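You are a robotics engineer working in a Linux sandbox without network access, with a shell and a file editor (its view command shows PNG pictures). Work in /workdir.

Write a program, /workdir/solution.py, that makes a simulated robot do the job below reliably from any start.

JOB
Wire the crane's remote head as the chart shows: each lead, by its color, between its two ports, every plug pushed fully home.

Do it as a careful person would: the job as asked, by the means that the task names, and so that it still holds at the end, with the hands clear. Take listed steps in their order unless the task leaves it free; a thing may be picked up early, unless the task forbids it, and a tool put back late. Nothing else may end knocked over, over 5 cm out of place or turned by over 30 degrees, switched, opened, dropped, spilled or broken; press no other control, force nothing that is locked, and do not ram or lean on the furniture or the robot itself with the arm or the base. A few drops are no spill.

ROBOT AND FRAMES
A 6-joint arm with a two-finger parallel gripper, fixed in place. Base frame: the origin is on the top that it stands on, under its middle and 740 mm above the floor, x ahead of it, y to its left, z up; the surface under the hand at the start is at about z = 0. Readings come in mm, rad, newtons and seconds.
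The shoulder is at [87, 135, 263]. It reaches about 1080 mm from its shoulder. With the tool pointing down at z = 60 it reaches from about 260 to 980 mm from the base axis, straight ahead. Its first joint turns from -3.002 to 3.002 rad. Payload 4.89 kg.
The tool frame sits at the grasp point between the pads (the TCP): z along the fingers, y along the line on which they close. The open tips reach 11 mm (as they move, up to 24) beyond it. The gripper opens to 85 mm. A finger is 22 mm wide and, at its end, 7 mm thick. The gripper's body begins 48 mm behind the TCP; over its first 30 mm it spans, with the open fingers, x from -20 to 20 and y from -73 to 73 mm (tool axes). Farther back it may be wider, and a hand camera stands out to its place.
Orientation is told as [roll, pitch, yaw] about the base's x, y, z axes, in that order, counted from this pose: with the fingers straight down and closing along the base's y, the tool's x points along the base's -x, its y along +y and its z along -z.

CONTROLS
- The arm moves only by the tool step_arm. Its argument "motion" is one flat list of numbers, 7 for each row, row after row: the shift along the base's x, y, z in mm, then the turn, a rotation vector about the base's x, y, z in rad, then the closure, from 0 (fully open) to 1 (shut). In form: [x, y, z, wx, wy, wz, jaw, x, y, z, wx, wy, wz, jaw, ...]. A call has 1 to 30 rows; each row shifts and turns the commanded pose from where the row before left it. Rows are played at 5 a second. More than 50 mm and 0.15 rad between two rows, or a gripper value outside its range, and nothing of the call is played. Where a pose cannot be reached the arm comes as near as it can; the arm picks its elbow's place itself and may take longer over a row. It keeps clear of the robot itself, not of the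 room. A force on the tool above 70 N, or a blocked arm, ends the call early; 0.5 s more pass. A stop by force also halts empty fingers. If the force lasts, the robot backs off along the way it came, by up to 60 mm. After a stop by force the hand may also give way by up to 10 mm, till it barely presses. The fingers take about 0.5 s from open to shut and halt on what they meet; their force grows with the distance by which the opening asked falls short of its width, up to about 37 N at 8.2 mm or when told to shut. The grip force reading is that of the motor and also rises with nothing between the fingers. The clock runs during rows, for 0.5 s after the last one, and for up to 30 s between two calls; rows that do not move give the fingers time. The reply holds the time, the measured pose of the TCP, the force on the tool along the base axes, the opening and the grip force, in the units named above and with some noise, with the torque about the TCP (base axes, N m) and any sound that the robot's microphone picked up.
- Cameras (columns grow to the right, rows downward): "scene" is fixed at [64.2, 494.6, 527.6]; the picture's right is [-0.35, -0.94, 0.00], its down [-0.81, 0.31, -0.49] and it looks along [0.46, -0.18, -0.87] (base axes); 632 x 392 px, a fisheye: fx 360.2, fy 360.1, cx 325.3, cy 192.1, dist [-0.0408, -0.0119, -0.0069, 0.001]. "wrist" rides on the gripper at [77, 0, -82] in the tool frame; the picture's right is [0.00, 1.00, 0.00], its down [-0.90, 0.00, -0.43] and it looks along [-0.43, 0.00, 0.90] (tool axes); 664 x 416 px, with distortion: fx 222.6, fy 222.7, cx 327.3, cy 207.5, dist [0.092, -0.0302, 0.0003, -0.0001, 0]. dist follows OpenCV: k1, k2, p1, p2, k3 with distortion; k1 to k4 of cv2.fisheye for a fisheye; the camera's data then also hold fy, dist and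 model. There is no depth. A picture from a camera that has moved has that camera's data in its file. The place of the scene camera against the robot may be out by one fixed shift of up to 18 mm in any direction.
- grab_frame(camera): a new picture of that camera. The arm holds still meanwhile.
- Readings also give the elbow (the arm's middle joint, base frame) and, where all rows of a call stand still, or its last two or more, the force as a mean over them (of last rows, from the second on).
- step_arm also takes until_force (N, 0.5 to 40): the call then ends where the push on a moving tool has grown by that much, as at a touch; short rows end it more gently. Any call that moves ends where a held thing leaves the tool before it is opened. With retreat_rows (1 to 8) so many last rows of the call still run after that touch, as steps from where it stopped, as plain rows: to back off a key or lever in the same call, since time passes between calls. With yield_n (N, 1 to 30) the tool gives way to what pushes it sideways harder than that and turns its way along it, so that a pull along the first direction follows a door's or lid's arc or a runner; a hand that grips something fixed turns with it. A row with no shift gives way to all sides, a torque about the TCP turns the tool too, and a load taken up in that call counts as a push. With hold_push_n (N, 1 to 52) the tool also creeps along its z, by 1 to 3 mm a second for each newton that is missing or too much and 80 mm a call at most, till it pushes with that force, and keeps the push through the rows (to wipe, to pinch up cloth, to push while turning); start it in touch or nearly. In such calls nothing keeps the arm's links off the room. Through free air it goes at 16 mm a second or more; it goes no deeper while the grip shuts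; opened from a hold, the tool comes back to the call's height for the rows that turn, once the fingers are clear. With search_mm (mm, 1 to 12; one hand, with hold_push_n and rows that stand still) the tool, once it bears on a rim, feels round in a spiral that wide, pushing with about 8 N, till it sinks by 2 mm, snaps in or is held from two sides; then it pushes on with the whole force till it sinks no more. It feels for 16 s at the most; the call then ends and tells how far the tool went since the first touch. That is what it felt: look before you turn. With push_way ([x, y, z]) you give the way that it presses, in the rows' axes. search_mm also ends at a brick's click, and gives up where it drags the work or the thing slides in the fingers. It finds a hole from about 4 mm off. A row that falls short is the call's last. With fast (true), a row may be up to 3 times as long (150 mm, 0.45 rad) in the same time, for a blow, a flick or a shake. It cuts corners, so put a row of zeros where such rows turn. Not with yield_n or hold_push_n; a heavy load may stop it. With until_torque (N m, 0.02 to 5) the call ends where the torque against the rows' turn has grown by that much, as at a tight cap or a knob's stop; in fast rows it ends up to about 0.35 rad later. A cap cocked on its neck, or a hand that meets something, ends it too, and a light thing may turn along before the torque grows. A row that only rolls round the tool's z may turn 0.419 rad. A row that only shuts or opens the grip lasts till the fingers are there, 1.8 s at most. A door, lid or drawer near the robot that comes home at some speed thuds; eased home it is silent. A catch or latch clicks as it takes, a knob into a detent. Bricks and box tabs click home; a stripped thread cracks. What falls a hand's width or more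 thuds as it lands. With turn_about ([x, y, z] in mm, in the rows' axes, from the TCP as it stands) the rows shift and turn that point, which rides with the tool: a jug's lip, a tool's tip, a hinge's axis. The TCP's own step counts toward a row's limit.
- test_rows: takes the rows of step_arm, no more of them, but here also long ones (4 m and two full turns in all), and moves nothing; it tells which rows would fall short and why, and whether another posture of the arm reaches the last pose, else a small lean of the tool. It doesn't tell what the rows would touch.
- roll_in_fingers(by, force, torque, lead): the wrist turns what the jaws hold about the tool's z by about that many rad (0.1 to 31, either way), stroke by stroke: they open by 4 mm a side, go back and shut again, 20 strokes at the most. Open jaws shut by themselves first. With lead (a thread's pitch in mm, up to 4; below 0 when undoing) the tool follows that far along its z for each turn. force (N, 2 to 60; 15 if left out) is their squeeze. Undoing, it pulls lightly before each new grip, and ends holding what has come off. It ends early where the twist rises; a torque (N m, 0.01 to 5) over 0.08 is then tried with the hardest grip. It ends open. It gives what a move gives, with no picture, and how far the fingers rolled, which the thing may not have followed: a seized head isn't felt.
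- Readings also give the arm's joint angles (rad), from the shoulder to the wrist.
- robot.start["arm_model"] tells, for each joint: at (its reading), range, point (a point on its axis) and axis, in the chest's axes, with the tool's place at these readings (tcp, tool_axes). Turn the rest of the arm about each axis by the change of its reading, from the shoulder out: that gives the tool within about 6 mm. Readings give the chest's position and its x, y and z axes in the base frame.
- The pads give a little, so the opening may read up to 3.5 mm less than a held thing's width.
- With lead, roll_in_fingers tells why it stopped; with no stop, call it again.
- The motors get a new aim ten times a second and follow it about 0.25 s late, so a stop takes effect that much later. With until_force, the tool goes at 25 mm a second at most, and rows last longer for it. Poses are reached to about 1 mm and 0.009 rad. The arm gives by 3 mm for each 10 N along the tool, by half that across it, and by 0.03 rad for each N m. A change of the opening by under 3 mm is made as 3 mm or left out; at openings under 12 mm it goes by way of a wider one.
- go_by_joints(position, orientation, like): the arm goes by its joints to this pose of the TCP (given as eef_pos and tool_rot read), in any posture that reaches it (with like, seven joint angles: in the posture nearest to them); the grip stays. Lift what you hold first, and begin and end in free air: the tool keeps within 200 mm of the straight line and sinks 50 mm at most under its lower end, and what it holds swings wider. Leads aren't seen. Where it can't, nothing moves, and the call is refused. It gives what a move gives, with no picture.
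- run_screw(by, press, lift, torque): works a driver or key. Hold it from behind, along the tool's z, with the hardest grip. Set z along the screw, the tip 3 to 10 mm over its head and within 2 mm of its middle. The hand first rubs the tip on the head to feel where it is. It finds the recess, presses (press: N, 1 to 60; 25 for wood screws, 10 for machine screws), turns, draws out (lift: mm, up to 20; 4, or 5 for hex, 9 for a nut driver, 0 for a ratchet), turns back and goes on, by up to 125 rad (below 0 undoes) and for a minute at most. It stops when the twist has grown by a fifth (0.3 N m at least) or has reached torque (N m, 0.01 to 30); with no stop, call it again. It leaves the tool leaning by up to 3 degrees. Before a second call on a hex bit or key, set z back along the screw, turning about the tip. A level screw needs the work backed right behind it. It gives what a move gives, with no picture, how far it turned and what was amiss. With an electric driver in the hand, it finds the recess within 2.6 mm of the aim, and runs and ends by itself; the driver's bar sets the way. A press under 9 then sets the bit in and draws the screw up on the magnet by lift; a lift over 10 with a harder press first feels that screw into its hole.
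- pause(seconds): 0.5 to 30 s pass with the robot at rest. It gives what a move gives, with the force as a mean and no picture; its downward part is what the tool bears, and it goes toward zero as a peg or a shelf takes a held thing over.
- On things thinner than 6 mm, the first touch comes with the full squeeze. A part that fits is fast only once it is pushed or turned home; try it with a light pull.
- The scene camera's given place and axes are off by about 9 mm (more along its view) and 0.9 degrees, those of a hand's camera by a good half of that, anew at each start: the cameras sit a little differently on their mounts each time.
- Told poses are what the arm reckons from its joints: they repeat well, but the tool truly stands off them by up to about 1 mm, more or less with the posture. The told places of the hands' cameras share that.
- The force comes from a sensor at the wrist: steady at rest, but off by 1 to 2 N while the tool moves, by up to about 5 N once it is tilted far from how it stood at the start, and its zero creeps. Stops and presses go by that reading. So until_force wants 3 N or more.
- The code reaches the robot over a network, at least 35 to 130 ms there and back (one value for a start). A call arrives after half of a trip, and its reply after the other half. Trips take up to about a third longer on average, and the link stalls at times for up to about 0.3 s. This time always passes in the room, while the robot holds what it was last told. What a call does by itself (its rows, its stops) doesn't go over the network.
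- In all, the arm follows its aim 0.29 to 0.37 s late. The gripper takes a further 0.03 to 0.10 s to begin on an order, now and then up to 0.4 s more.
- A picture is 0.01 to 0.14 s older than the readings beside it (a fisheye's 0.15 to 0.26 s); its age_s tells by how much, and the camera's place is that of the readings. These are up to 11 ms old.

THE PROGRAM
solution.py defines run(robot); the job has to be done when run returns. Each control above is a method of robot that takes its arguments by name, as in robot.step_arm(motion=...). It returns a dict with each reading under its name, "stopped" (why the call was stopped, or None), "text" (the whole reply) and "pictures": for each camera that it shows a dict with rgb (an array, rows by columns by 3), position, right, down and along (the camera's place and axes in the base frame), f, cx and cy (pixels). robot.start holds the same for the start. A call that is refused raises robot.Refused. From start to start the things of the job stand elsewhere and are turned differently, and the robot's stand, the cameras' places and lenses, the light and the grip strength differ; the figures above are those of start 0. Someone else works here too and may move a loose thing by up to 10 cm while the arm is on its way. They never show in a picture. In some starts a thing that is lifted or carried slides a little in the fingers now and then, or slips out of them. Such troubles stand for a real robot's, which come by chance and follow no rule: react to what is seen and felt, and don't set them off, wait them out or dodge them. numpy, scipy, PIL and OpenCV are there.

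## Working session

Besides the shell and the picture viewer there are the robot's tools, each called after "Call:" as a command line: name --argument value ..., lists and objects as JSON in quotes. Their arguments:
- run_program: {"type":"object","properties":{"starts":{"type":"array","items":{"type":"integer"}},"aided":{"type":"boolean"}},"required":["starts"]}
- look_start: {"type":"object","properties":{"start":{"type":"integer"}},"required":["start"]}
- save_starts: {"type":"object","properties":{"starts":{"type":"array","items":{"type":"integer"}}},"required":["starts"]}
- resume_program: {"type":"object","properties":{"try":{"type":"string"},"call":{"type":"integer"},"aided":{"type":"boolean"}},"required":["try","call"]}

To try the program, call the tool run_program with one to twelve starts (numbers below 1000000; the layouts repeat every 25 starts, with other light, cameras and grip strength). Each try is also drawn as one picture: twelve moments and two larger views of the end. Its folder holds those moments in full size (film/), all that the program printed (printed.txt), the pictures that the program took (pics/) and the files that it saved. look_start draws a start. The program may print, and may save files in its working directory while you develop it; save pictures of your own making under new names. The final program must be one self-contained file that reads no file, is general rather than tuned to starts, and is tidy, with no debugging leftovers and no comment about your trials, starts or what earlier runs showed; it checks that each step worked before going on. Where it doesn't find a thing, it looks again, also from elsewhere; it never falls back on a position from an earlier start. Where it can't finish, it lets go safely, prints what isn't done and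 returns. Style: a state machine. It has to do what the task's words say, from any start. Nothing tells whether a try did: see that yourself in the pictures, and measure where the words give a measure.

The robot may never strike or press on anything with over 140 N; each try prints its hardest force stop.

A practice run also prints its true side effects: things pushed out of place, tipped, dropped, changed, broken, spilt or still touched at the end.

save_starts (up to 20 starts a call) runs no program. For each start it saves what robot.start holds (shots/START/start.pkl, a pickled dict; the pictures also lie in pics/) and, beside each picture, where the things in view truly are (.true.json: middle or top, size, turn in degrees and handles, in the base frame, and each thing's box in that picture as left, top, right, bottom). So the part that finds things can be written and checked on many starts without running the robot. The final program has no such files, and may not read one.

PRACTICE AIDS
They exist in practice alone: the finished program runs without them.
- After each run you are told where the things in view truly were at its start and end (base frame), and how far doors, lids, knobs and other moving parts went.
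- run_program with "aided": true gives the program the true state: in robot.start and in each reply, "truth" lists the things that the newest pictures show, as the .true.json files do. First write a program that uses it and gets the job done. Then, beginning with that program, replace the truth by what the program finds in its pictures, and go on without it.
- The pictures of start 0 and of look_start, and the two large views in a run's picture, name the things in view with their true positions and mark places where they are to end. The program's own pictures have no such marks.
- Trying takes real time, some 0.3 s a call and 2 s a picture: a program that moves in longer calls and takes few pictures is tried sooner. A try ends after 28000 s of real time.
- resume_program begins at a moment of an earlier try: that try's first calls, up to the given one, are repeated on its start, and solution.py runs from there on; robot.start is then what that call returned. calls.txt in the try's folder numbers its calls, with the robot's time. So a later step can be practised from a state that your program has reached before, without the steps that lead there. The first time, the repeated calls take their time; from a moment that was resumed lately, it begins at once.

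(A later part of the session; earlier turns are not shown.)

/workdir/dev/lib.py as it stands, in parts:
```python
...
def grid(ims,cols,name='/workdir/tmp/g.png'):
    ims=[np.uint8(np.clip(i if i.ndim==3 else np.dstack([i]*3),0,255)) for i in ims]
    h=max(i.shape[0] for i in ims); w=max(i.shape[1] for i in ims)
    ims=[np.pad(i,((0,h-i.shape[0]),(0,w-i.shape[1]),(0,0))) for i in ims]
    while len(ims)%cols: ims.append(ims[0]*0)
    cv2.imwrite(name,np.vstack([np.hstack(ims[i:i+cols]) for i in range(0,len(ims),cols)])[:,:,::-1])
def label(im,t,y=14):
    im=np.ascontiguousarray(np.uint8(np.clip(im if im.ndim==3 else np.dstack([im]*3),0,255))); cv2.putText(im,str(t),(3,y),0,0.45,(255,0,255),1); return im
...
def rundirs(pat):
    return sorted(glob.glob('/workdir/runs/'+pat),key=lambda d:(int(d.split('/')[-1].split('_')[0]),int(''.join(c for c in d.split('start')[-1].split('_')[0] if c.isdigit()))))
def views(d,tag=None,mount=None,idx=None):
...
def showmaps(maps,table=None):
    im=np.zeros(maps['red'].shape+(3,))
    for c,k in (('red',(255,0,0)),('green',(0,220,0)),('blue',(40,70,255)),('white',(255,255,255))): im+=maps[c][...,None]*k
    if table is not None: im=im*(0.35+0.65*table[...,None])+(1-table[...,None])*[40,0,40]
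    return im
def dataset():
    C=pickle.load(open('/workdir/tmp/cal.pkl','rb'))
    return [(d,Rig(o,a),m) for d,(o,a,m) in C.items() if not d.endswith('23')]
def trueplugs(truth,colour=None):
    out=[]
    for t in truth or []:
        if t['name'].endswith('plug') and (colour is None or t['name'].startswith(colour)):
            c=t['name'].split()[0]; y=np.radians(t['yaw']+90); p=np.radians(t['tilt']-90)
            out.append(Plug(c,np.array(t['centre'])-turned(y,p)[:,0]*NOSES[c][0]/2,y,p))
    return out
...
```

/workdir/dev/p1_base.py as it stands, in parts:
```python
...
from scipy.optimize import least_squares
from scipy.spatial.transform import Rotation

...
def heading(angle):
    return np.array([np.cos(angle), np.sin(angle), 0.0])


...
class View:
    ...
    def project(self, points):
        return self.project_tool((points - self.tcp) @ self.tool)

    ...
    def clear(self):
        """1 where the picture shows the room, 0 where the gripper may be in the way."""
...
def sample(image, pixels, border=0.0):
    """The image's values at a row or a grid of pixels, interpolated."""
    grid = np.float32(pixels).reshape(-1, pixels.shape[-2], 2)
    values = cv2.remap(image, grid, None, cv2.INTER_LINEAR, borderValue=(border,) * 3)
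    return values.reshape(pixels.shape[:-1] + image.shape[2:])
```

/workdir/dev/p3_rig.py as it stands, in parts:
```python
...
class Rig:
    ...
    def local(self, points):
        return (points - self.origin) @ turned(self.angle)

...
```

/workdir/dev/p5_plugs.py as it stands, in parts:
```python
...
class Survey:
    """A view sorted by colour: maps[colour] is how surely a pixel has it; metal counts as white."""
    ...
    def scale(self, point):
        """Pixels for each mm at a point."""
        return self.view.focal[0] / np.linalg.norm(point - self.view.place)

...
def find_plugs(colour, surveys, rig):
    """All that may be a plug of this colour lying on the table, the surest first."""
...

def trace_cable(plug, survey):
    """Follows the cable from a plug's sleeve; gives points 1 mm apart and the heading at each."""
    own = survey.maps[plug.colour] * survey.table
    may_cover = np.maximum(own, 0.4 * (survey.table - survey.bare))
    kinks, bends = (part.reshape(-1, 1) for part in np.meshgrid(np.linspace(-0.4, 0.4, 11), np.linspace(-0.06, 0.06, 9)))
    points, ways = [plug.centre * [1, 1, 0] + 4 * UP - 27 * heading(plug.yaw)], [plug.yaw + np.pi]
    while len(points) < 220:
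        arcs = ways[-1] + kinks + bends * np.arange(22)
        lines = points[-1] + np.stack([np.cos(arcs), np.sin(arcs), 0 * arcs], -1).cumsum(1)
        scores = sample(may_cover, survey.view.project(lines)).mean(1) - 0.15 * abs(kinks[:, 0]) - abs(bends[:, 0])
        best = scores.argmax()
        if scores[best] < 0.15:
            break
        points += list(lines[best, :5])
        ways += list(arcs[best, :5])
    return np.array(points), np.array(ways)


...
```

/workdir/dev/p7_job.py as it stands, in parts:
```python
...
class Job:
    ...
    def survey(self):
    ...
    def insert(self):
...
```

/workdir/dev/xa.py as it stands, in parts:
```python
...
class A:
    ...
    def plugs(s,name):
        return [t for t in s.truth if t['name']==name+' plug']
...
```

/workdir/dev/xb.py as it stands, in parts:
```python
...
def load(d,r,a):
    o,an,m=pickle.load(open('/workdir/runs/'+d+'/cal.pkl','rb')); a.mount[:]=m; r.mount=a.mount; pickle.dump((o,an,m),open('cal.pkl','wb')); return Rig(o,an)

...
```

View /workdir/tmp/g.png

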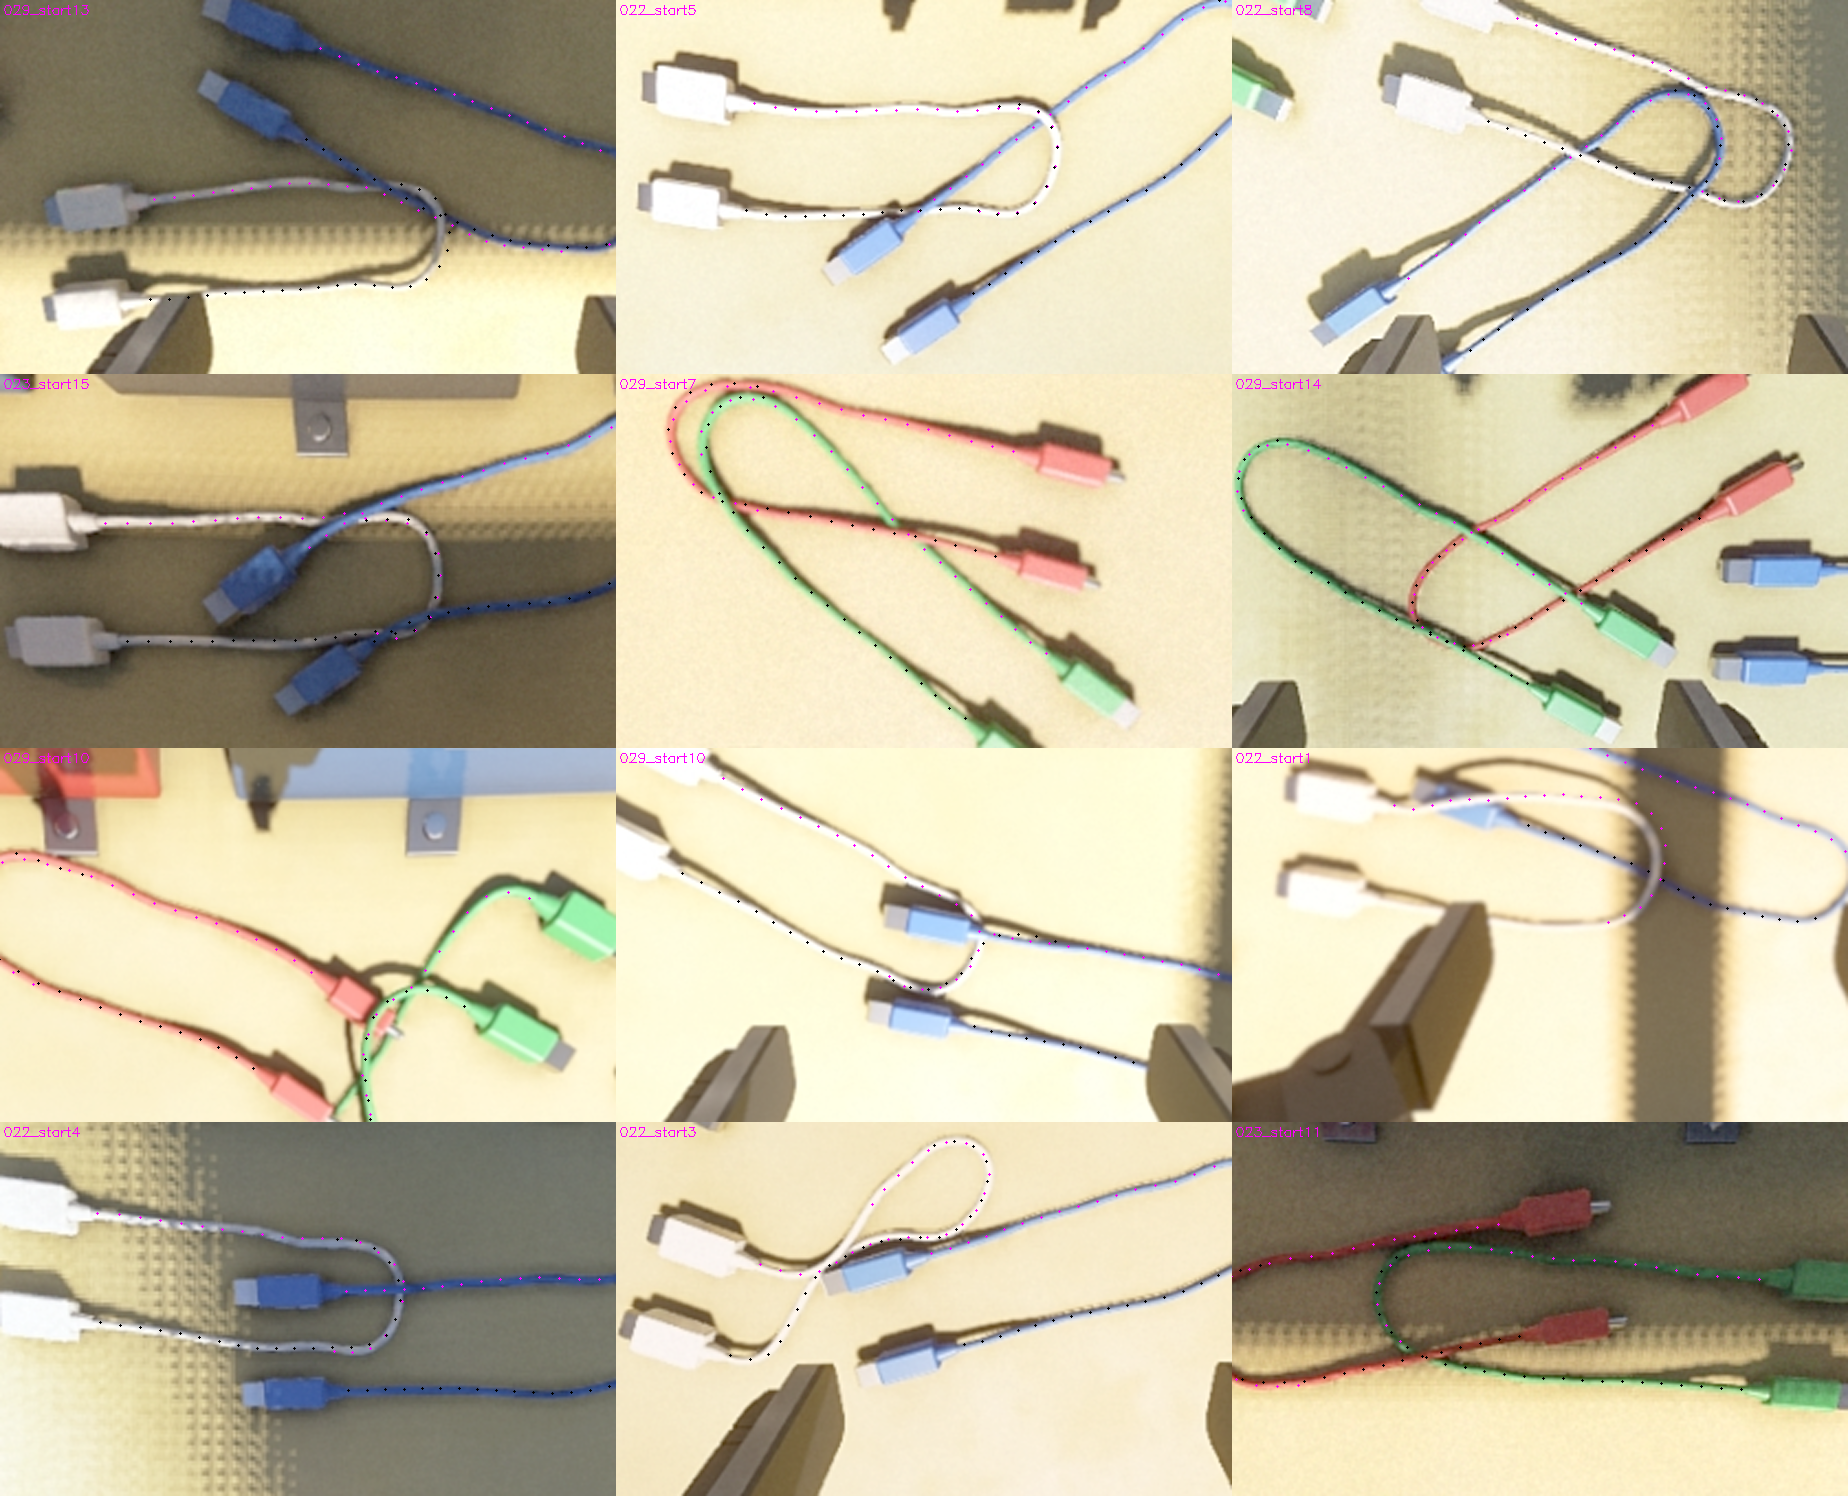

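```bash
cd /workdir && python - <<'EOF'
s=open('dev/p5_plugs.py').read()
s=s[:s.index('def trace_cable')]+'''def trace_cable(plugs, survey):
    """The pixels along a cable, from the first of its plugs to the second: the cheapest way over its colour."""
    own, height, width = survey.maps[plugs[0].colour], *survey.table.shape
    cost = (1 + 12 * (1 - own) + 25 * survey.bare).ravel()
    index = np.arange(height * width).reshape(height, width)
    steps = [(index[:-1, 1:-1].ravel(), index[down:height - 1 + down, 1 + right:width - 1 + right].ravel(), np.hypot(down, right))
             for down, right in ((0, 1), (1, -1), (1, 0), (1, 1))]
    one, other, lengths = np.concatenate([[a, b, length * (cost[a] + cost[b])] for a, b, length in steps], 1)
    ends = np.clip(survey.view.project(np.array([plug.centre for plug in plugs])), 2, [width - 3, height - 3]).astype(int)
    way, goal = [index[ends[0, 1], ends[0, 0]]], index[ends[1, 1], ends[1, 0]]
    graph = csr_matrix((lengths, (one.astype(int), other.astype(int))), (cost.size,) * 2)
    _, next_pixel = dijkstra(graph, directed=False, indices=goal, return_predecessors=True)
    while way[-1] != goal:
        way.append(next_pixel[way[-1]])
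    return np.unravel_index(way, own.shape)
'''
open('dev/p5_plugs.py','w').write(s)
s=open('dev/p1_base.py').read()
s=s.replace("from scipy.spatial.transform","from scipy.sparse import csr_matrix\nfrom scipy.sparse.csgraph import dijkstra\nfrom scipy.spatial.transform")
open('dev/p1_base.py','w').write(s)
EOF
cat > tmp/tr.py <<'EOF'
import sys,time; sys.path.insert(0,'/workdir')
from dev.lib import *
ims=[]
for spec in sys.argv[1:]:
    r,cols=spec.split(':'); d=rundirs(r)[0]; o,an,m=pickle.load(open(d+'/cal.pkl','rb')); rig=Rig(o,an)
    S=[Survey(v,rig) for v in views(d,mount=m,idx=[16,17,18])]
    C=[c for c in ORDER if c[0] in cols]; P={c:sorted(find_plugs(c,S,rig)[:2],key=lambda p:rig.local(p.centre)[1]) for c in C}
    allp=[p for c in C for p in P[c]]; mid=np.mean([p.centre-70*heading(p.yaw) for p in allp],0)
    s=max(S,key=lambda s:s.scale(mid)); c0=s.view.project(mid); k=2.2; off=np.clip(c0-[140,85],0,None).astype(int)
    im=showmaps(s.maps,s.table); t=time.time()
    W={c:trace_cable(P[c],s) for c in C}; txt=r[4:]+' %.1fs'%(time.time()-t)
    im=np.uint8(np.clip(cv2.resize(im[off[1]:off[1]+170,off[0]:off[0]+280],None,fx=k,fy=k,interpolation=cv2.INTER_NEAREST),0,255))
    for c,o in (C,C[::-1]):
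        g=(s.maps[o]*(1-s.maps[c]))[W[c]]; pts=np.array(W[c][::-1]).T; own=np.array(W[C[0]][::-1]).T
        txt+=' | %s %d:'%(c,len(g))+' '.join('%d(%.1f)'%(np.linalg.norm(own-pts[i],axis=1).argmin(),g[i]) for i in np.nonzero(g>.25)[0])
        for q,gg in zip((pts-off+.5)*k,g): cv2.circle(im,tuple(np.int32(q)),4 if gg>.25 else 0,(255,255,0) if gg>.25 else (255,0,255),1)
    print(txt); ims.append(label(im,r))
grid(ims,3)
EOF
python tmp/tr.py 029_start13:wb 022_start5:wb 022_start8:wb 023_start15:wb 029_start7:rg 029_start14:rg 029_start10:rg 029_start10:wb 022_start1:wb 022_start4:wb 022_start3:wb 023_start11:rg
```

```text
start13 0.2s | white 336:130(1.0) 131(1.0) 132(1.0) 133(1.0) | blue 40:72(1.0) 71(0.3) 69(0.3) 65(0.6)
start5 0.2s | white 358:240(1.0) 241(1.0) 242(1.0) 243(1.0) 244(1.0) 245(1.0) 246(1.0) 247(1.0) 248(1.0) 249(1.0) 250(1.0) 251(1.0) | blue 355:158(0.9) 158(1.0) 158(0.5)
start8 0.2s | white 52: | blue 33:51(0.8) 51(0.4) 51(0.4) 51(0.3) 51(0.3) 51(0.4) 51(0.3) 51(0.3) 51(0.3) 51(0.3) 51(0.4) 51(0.4) 51(0.4) 51(0.3)
start15 0.2s | white 263:126(1.0) 127(1.0) 128(1.0) 129(1.0) 130(1.0) 131(1.0) 132(1.0) 133(1.0) 134(1.0) 135(1.0) | blue 397:
start7 0.2s | red 371:219(0.4) 220(1.0) 221(1.0) 222(1.0) 223(1.0) 224(1.0) 225(0.8) | green 346:312(1.0) 311(1.0) 310(1.0) 309(1.0) 308(1.0) 307(1.0) 306(1.0) 305(1.0) 304(1.0) 301(0.4)
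start14 0.2s | red 224:103(1.0) 104(1.0) 105(1.0) 106(1.0) 107(1.0) 108(1.0) 109(1.0) 110(1.0) 111(1.0) 112(1.0) 113(1.0) 114(1.0) 115(1.0) 116(1.0) 117(1.0) 118(1.0) 119(1.0) 120(1.0) 121(1.0) 122(1.0) 123(1.0) 124(1.0) 125(1.0) 126(1.0) 127(1.0) 128(1.0) 129(1.0) 130(1.0) 131(1.0) 132(1.0) 133(1.0) 134(1.0) 135(1.0) 136(1.0) 137(1.0) 138(1.0) 139(1.0) 140(1.0) 141(1.0) 142(1.0) | green 343:
start10 0.2s | red 344: | green 123:
start10 0.2s | white 46: | blue 57:10(0.7) 10(0.9) 10(1.0) 10(0.9) 10(0.9) 10(0.9) 45(1.0) 45(0.9) 45(1.0) 45(1.0) 45(1.0) 45(1.0) 45(1.0) 45(1.0) 45(1.0) 45(1.0) 45(1.0) 45(1.0) 45(1.0) 45(1.0) 45(1.0) 45(1.0) 45(1.0) 45(1.0) 45(1.0) 45(0.9) 45(0.9) 45(1.0) 45(1.0) 45(1.0) 45(1.0) 45(0.8)
start1 0.2s | white 288:79(1.0) 80(1.0) 81(1.0) 82(1.0) 83(1.0) 84(0.9) 85(0.4) | blue 50:70(0.3) 70(0.3) 70(1.0) 70(0.8) 70(0.8) 70(1.0) 71(0.9)
start4 0.2s | white 348:168(0.9) 169(1.0) 170(1.0) 171(1.0) 172(1.0) 173(1.0) 174(1.0) 175(1.0) | blue 380:
start3 0.2s | white 130: | blue 51:53(0.4) 54(0.5) 54(1.0) 54(1.0)
start11 0.2s | red 348: | green 412:275(1.0) 276(1.0) 277(1.0) 277(1.0) 279(1.0) 279(1.0) 281(1.0) 282(1.0) 283(1.0) 284(1.0)
```

View /workdir/tmp/g.png

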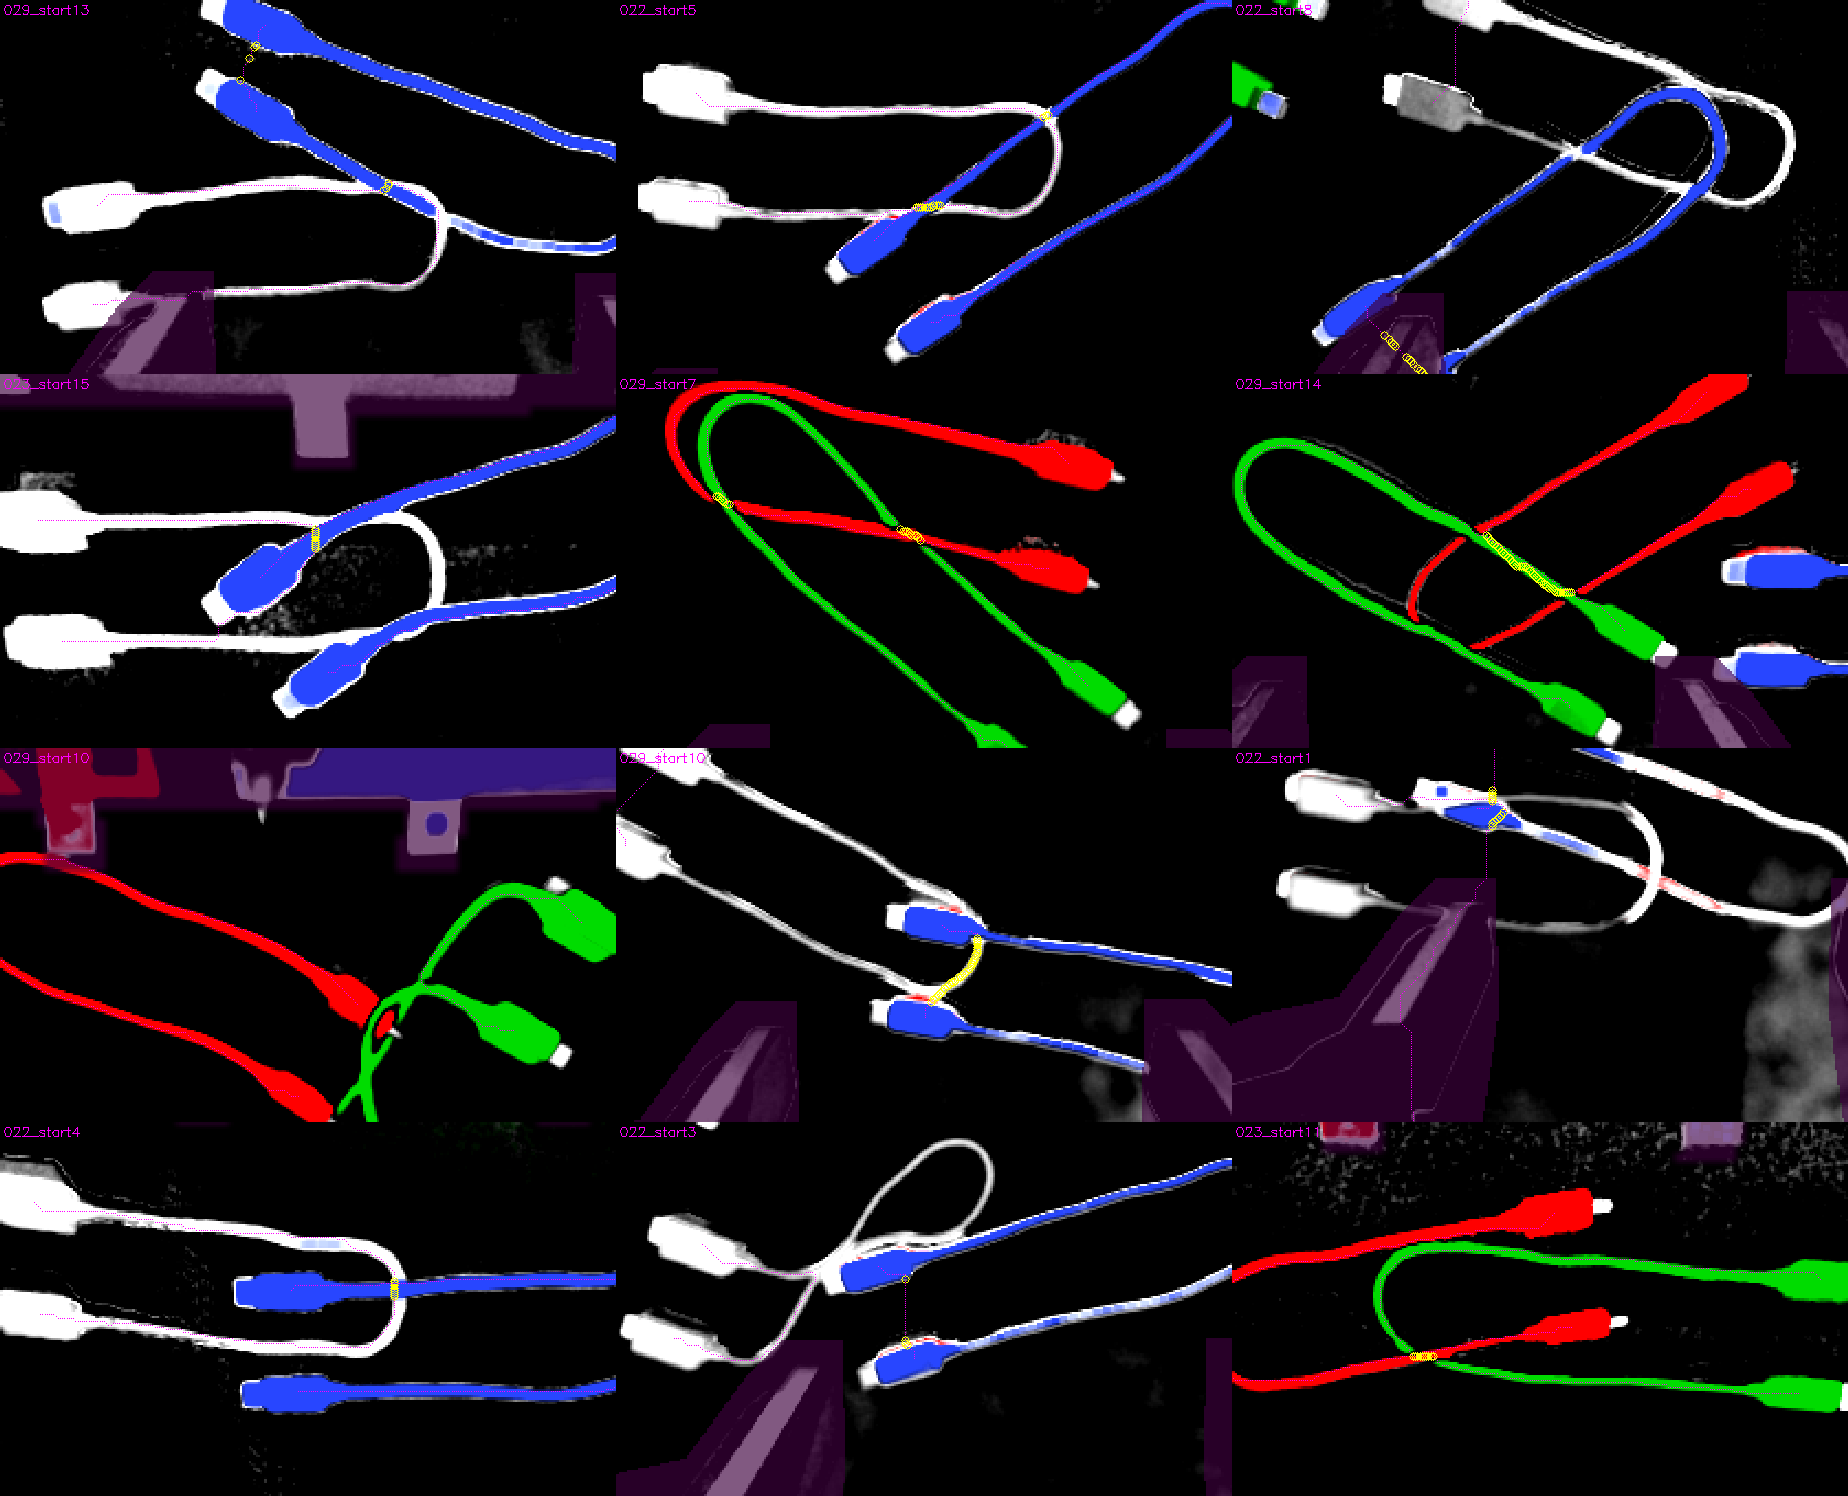

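```bash
cd /workdir && cat > tmp/tr2.py <<'EOF'
import sys,time; sys.path.insert(0,'/workdir')
from dev.lib import *
ims=[]
for d,rig,m in dataset():
    n=int(d.split('start')[-1])
    if n not in (1,3,8,13,19,21): continue
    V=views(d,mount=m,tag='plugA'); T=trueplugs(V[0].truth,'white') or trueplugs(V[-1].truth,'white')
    mid=np.mean([p.centre-115*heading(p.yaw) for p in trueplugs(V[-1].truth,'white')],0)
    v=max(V,key=lambda v:sample(v.clear(),v.project(mid[None]))[0]/np.linalg.norm(v.place-mid)); s=Survey(v,rig)
    off=np.clip(v.project(mid)-[110,80],0,None).astype(int); cut=lambda im:cv2.resize(np.uint8(np.clip(im,0,255))[off[1]:off[1]+160,off[0]:off[0]+220],None,fx=2,fy=2,interpolation=cv2.INTER_NEAREST)
    r=np.float32(v.rgb[...,0]); rel=cv2.GaussianBlur(r,(0,0),.6)/(cv2.medianBlur(v.rgb[...,0],21)+1.)
    ims+=[label(cut(v.rgb),'%d d%.0f'%(n,np.linalg.norm(v.place-mid))),cut(showmaps(s.maps,s.table))]
grid(ims,4)
EOF
python tmp/tr2.py
```

```text
(no output)
```

View /workdir/tmp/g.png

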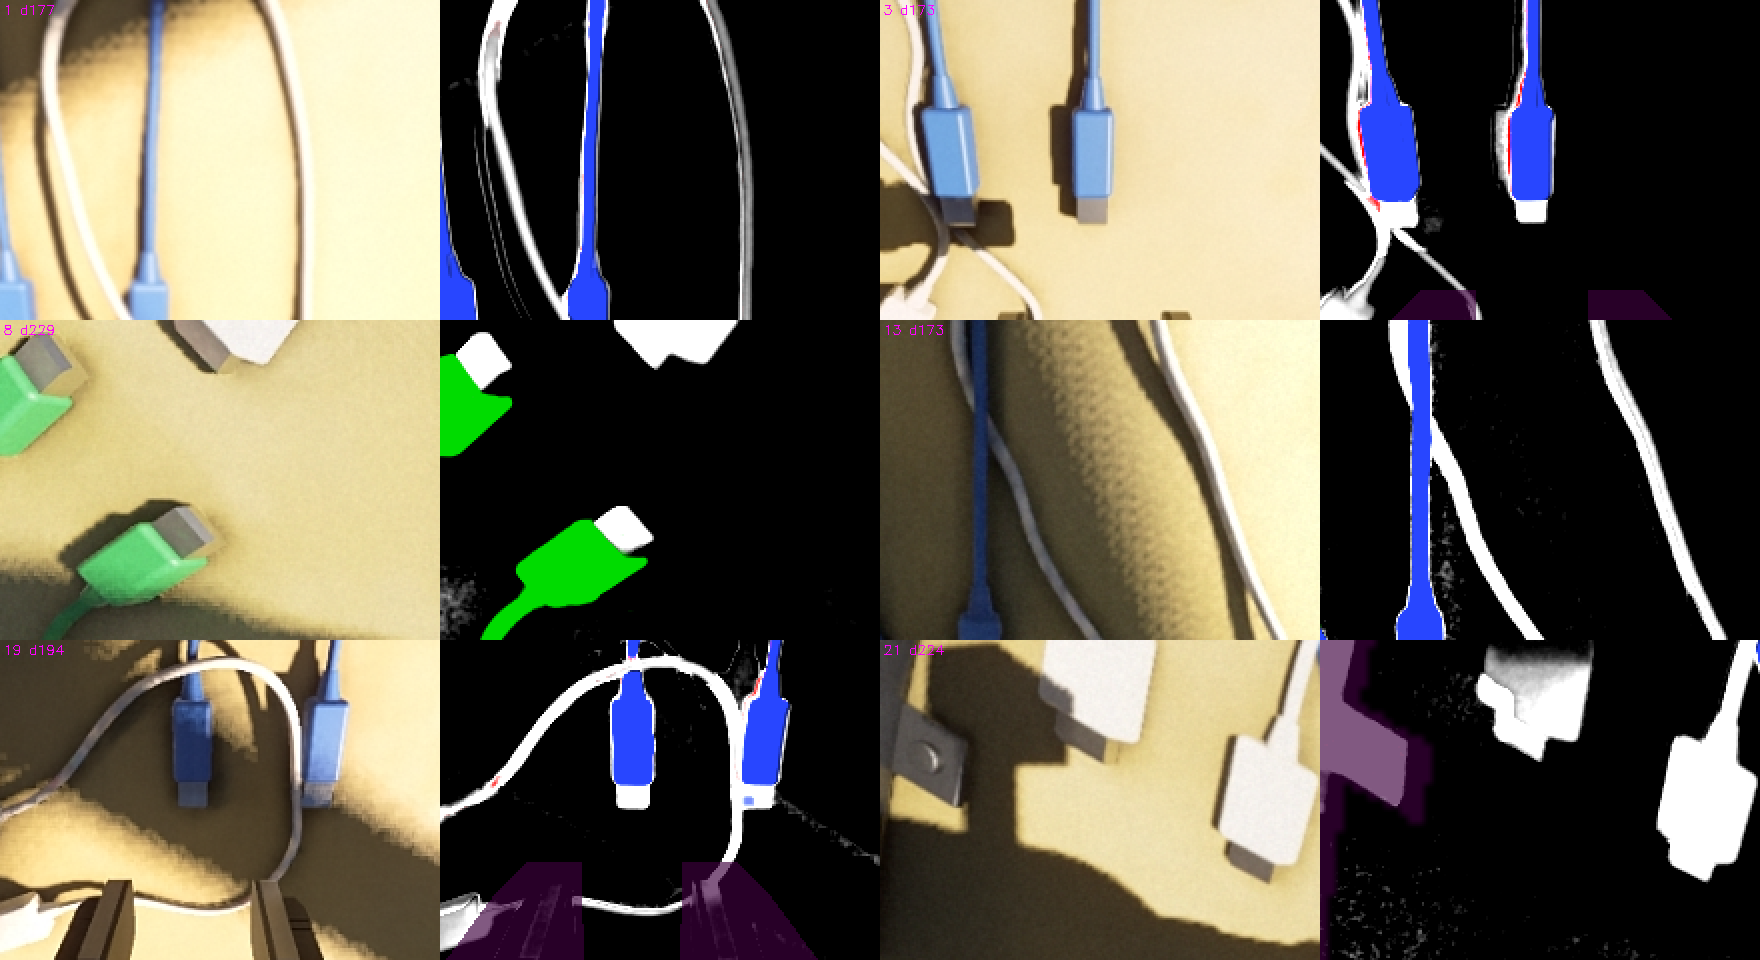

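```bash
cd /workdir && ls && wc -l dev/*.py && cat dev/p1_base.py dev/p2_arm.py
```

```text
dev
old
pics
runs
shots
solution.py
start0
tmp
   82 dev/drive.py
   70 dev/lib.py
  112 dev/p1_base.py
  121 dev/p2_arm.py
   64 dev/p3_rig.py
  104 dev/p4_ports.py
  279 dev/p5_plugs.py
  190 dev/p6_hand.py
  530 dev/p7_job.py
   33 dev/xa.py
   47 dev/xb.py
 1632 total
"""Wires the crane's remote head: four leads, eight plugs, each pushed home in its port.

Lengths are in mm and angles in rad. The rig frame has its origin on the table under the middle
of the controller's front, u along the row of devices toward the battery, v out of the fronts.
"""
from collections import Counter
from dataclasses import dataclass, replace
from enum import Enum, auto
from functools import cache
from itertools import product

import cv2
import numpy as np
from scipy.optimize import least_squares
from scipy.sparse import csr_matrix
from scipy.sparse.csgraph import dijkstra
from scipy.spatial.transform import Rotation

UP = np.array([0.0, 0.0, 1.0])
TOOL_DOWN = np.diag([-1.0, 1.0, -1.0])
FULL_OPENING = 85.0
SHOULDER = np.array([60.0, 0.0, 263.0])
UPPER_ARM, FOREARM, WRIST_OFFSET = 425.0, 392.0, 134.0
CAMERA_PLACE = np.array([77.0, 0.0, -82.0])
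CAMERA_AXES = np.array([[0.0, -0.9026, -0.4305], [1.0, 0.0, 0.0], [0.0, -0.4305, 0.9026]])


def wrap(angle):
    return (angle + np.pi) % (2 * np.pi) - np.pi


def heading(angle):
    return np.array([np.cos(angle), np.sin(angle), 0.0])


def turned(yaw, lean=0.0, roll=0.0):
    """Axes whose x points along yaw, raised by lean, and rolled about itself."""
    return Rotation.from_euler("ZYX", [yaw, -lean, roll]).as_matrix()


def ramp(value, low, high):
    return np.clip((value - low) / (high - low), 0.0, 1.0)


def finger_reach(opening):
    """How far the fingertips stand beyond the TCP."""
    return np.interp(opening, [0, 20, 40, 60, 75, 85], [24.0, 23.9, 22.6, 19.5, 15.2, 11.0])


# ---------------------------------------------------------------- camera


class View:
    """A wrist picture with the camera's pose, reckoned from the tool and the mount's error."""

    def __init__(self, picture, tcp, opening, mount):
        self.rgb = picture["rgb"]
        self.tcp = np.array(tcp, float)
        self.opening = opening
        self.mount = mount
        told = np.array([picture["right"], picture["down"], picture["along"]]).T
        self.tool = Rotation.from_matrix(told @ CAMERA_AXES.T).as_matrix()
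        self.focal = np.array([picture["f"], picture["fy"]])
        self.middle = np.array([picture["cx"], picture["cy"]])
        self.dist = np.array(picture["dist"], float)

    @property
    def place(self):
        return self.tcp + self.tool @ (CAMERA_PLACE + self.mount[:3])

    @property
    def camera_axes(self):
        return CAMERA_AXES @ cv2.Rodrigues(self.mount[3:])[0]

    def project_tool(self, points):
        """Pixels of points in the tool frame; those outside the lens's field go to (-99, -99)."""
        local = (points - CAMERA_PLACE - self.mount[:3]) @ self.camera_axes
        depth = np.maximum(local[..., 2], 1e-3)
        x, y = local[..., 0] / depth, local[..., 1] / depth
        square = x * x + y * y
        k1, k2, p1, p2, k3 = self.dist
        gain = 1 + square * (k1 + square * (k2 + square * k3))
        pixels = np.stack([x * gain + 2 * p1 * x * y + p2 * (square + 2 * x * x),
                           y * gain + 2 * p2 * x * y + p1 * (square + 2 * y * y)], -1)
        return np.where((square < 3.0)[..., None], pixels * self.focal + self.middle, -99.0)

    def project(self, points):
        return self.project_tool((points - self.tcp) @ self.tool)

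    def rays(self, pixels):
        """Directions in the base frame of a grid of pixels."""
        lens = np.array([[self.focal[0], 0, self.middle[0]], [0, self.focal[1], self.middle[1]], [0, 0, 1]])
        flat = cv2.undistortPoints(np.float64(pixels).reshape(-1, 1, 2), lens, self.dist).reshape(pixels.shape)
        return np.concatenate([flat, np.ones_like(flat[..., :1])], -1) @ (self.tool @ self.camera_axes).T

    def clear(self):
        """1 where the picture shows the room, 0 where the gripper may be in the way."""
        mask = np.ones(self.rgb.shape[:2], np.float32)
        outline = np.array([[-5, -6], [22, -6], [38, 10], [66, 48], [104, 56], [170, 84], [340, 165], [340, 250],
                            [self.opening / 2.5 - 14, 250], [-6, 55]])
        for side in (-1, 1):
            tip = self.project_tool(np.array([11, side * self.opening / 2, finger_reach(self.opening)]))
            cv2.fillPoly(mask, [np.int32(tip + outline * [side, 1])], 0)
        mask[-40:] = 0
        return mask


def sample(image, pixels, border=0.0):
    """The image's values at a row or a grid of pixels, interpolated."""
    grid = np.float32(pixels).reshape(-1, pixels.shape[-2], 2)
    values = cv2.remap(image, grid, None, cv2.INTER_LINEAR, borderValue=(border,) * 3)
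    return values.reshape(pixels.shape[:-1] + image.shape[2:])


# ---------------------------------------------------------------- arm


class Arm:
    """Moves the tool by place and (yaw, lean, roll), with the yaw counted without wrapping."""

    def __init__(self, robot):
        self.robot = robot
        self.reading = robot.start
        self.mount = np.zeros(6)
        self.closure = 1 - self.opening / FULL_OPENING
        self.aim = self.place
        self.aim_axes = self.axes
        self.angles = self.measured_angles()

    @property
    def place(self):
        return np.array(self.reading["eef_pos"], float)

    @property
    def axes(self):
        return Rotation.from_euler("xyz", self.reading["tool_rot"]).as_matrix()

    @property
    def opening(self):
        return self.reading["grip_width"]

    @property
    def force(self):
        return np.array(self.reading["contact_force"], float)

    def measured_angles(self):
        first, *_, last = self.reading["joint angles"]
        yaw, dip, roll = Rotation.from_matrix(self.axes).as_euler("ZYX")
        return np.array([first - last + wrap(yaw - first + last), -dip, roll])

    @staticmethod
    def free_yaw(place):
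        """The yaw at which the last joint is in the middle of its range, with the tool at place."""
        x, y, _ = place - SHOULDER
        return np.arctan2(y, x) - np.arcsin(min(1.0, WRIST_OFFSET / np.hypot(x, y)))

    @staticmethod
    def yaw_near(yaw, place):
        middle = Arm.free_yaw(place)
        return middle + wrap(yaw - middle)

    def motion(self, rows):
        return np.c_[rows, np.full(len(rows), np.clip(self.closure, 0, 1))].ravel().tolist()

    def play(self, rows, **options):
        """Plays rows of shift and turn, and keeps track of the commanded pose; False if they were cut short."""
        rows = np.array(rows, float).reshape(-1, 6)
        self.reading = self.robot.step_arm(motion=self.motion(rows), **options)
        begin = self.aim
        for row in rows:
            self.aim = self.aim + row[:3]
            self.aim_axes = Rotation.from_rotvec(row[3:]).as_matrix() @ self.aim_axes
        stopped = self.reading["stopped"] or "out of reach" * self.tells("out of reach")
        way = self.aim - begin
        if "row's line" in stopped and way.any():
            self.aim = begin + way * np.dot(self.place - begin, way) / np.dot(way, way)
        lag = self.place - self.aim
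        twist = Rotation.from_matrix(self.axes @ self.aim_axes.T).as_rotvec()
        share = 0.0
        if way.any() and np.linalg.norm(self.force) < 3:
            share = 0.25 if np.linalg.norm(lag) < 4 else 1.0
        if stopped and ("row's line" not in stopped or np.linalg.norm(lag) > 3 or rows[:, 3:].any()):
            share = 1.0
        self.aim = self.aim + share * lag
        self.aim_axes = Rotation.from_rotvec(share * twist).as_matrix() @ self.aim_axes
        return not stopped

    def tells(self, words):
        return words in self.reading["text"]

    @staticmethod
    def waypoints(start, goal, step, turn):
        """Poses (place and angles in one row) that lead evenly from start to goal."""
        way = goal - start
        count = int(max(np.linalg.norm(way[:3]) / step, np.abs(way[3:]).sum() / turn)) + 1
        return np.linspace(start, goal, count + 1)[1:]

    def rows_through(self, poses, most_turn):
        rows, at, axes = [], self.aim, self.aim_axes
        for pose in poses:
            spin = Rotation.from_matrix(turned(*pose[3:]) @ axes.T).as_rotvec()
            spin *= min(1.0, most_turn / max(np.linalg.norm(spin), 1e-9))
            rows.append(np.r_[pose[:3] - at, spin])
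            at, axes = pose[:3], Rotation.from_rotvec(spin).as_matrix() @ axes
        return rows

    def reaches(self, *poses):
        """Whether the arm could go through these pairs of place and angles."""
        stops = [np.r_[self.aim, self.angles]] + [np.concatenate(pose) for pose in poses]
        poses = np.concatenate([self.waypoints(start, goal, 400, 0.7) for start, goal in zip(stops, stops[1:])])
        return "fall short" not in self.robot.test_rows(motion=self.motion(self.rows_through(poses, 1.0)))["text"]

    def move(self, place, angles=None, step=40.0, turn=0.13, **options):
        """Goes straight to a pose; False if the move was cut short."""
        angles = self.angles if angles is None else np.pad(np.float64(angles), (0, 3 - len(angles)))
        poses = self.waypoints(np.r_[self.aim, self.angles], np.r_[place, angles], step, turn)
        for done in range(0, len(poses), 28):
            if not self.play(self.rows_through(poses[done:done + 28], 0.149) + [np.zeros(6)], **options):
                self.angles = self.measured_angles()
                return False
        self.angles = angles
        return True

    def shift(self, offset, **options):
        return self.move(self.aim + offset, **options)

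    def set_opening(self, opening):
        self.closure = 1 - opening / FULL_OPENING
        self.play(np.zeros((2, 6)))

    def look(self):
        picture = self.robot.grab_frame(camera="wrist")["pictures"]["wrist"]
        return View(picture, self.place, self.opening, self.mount)
```

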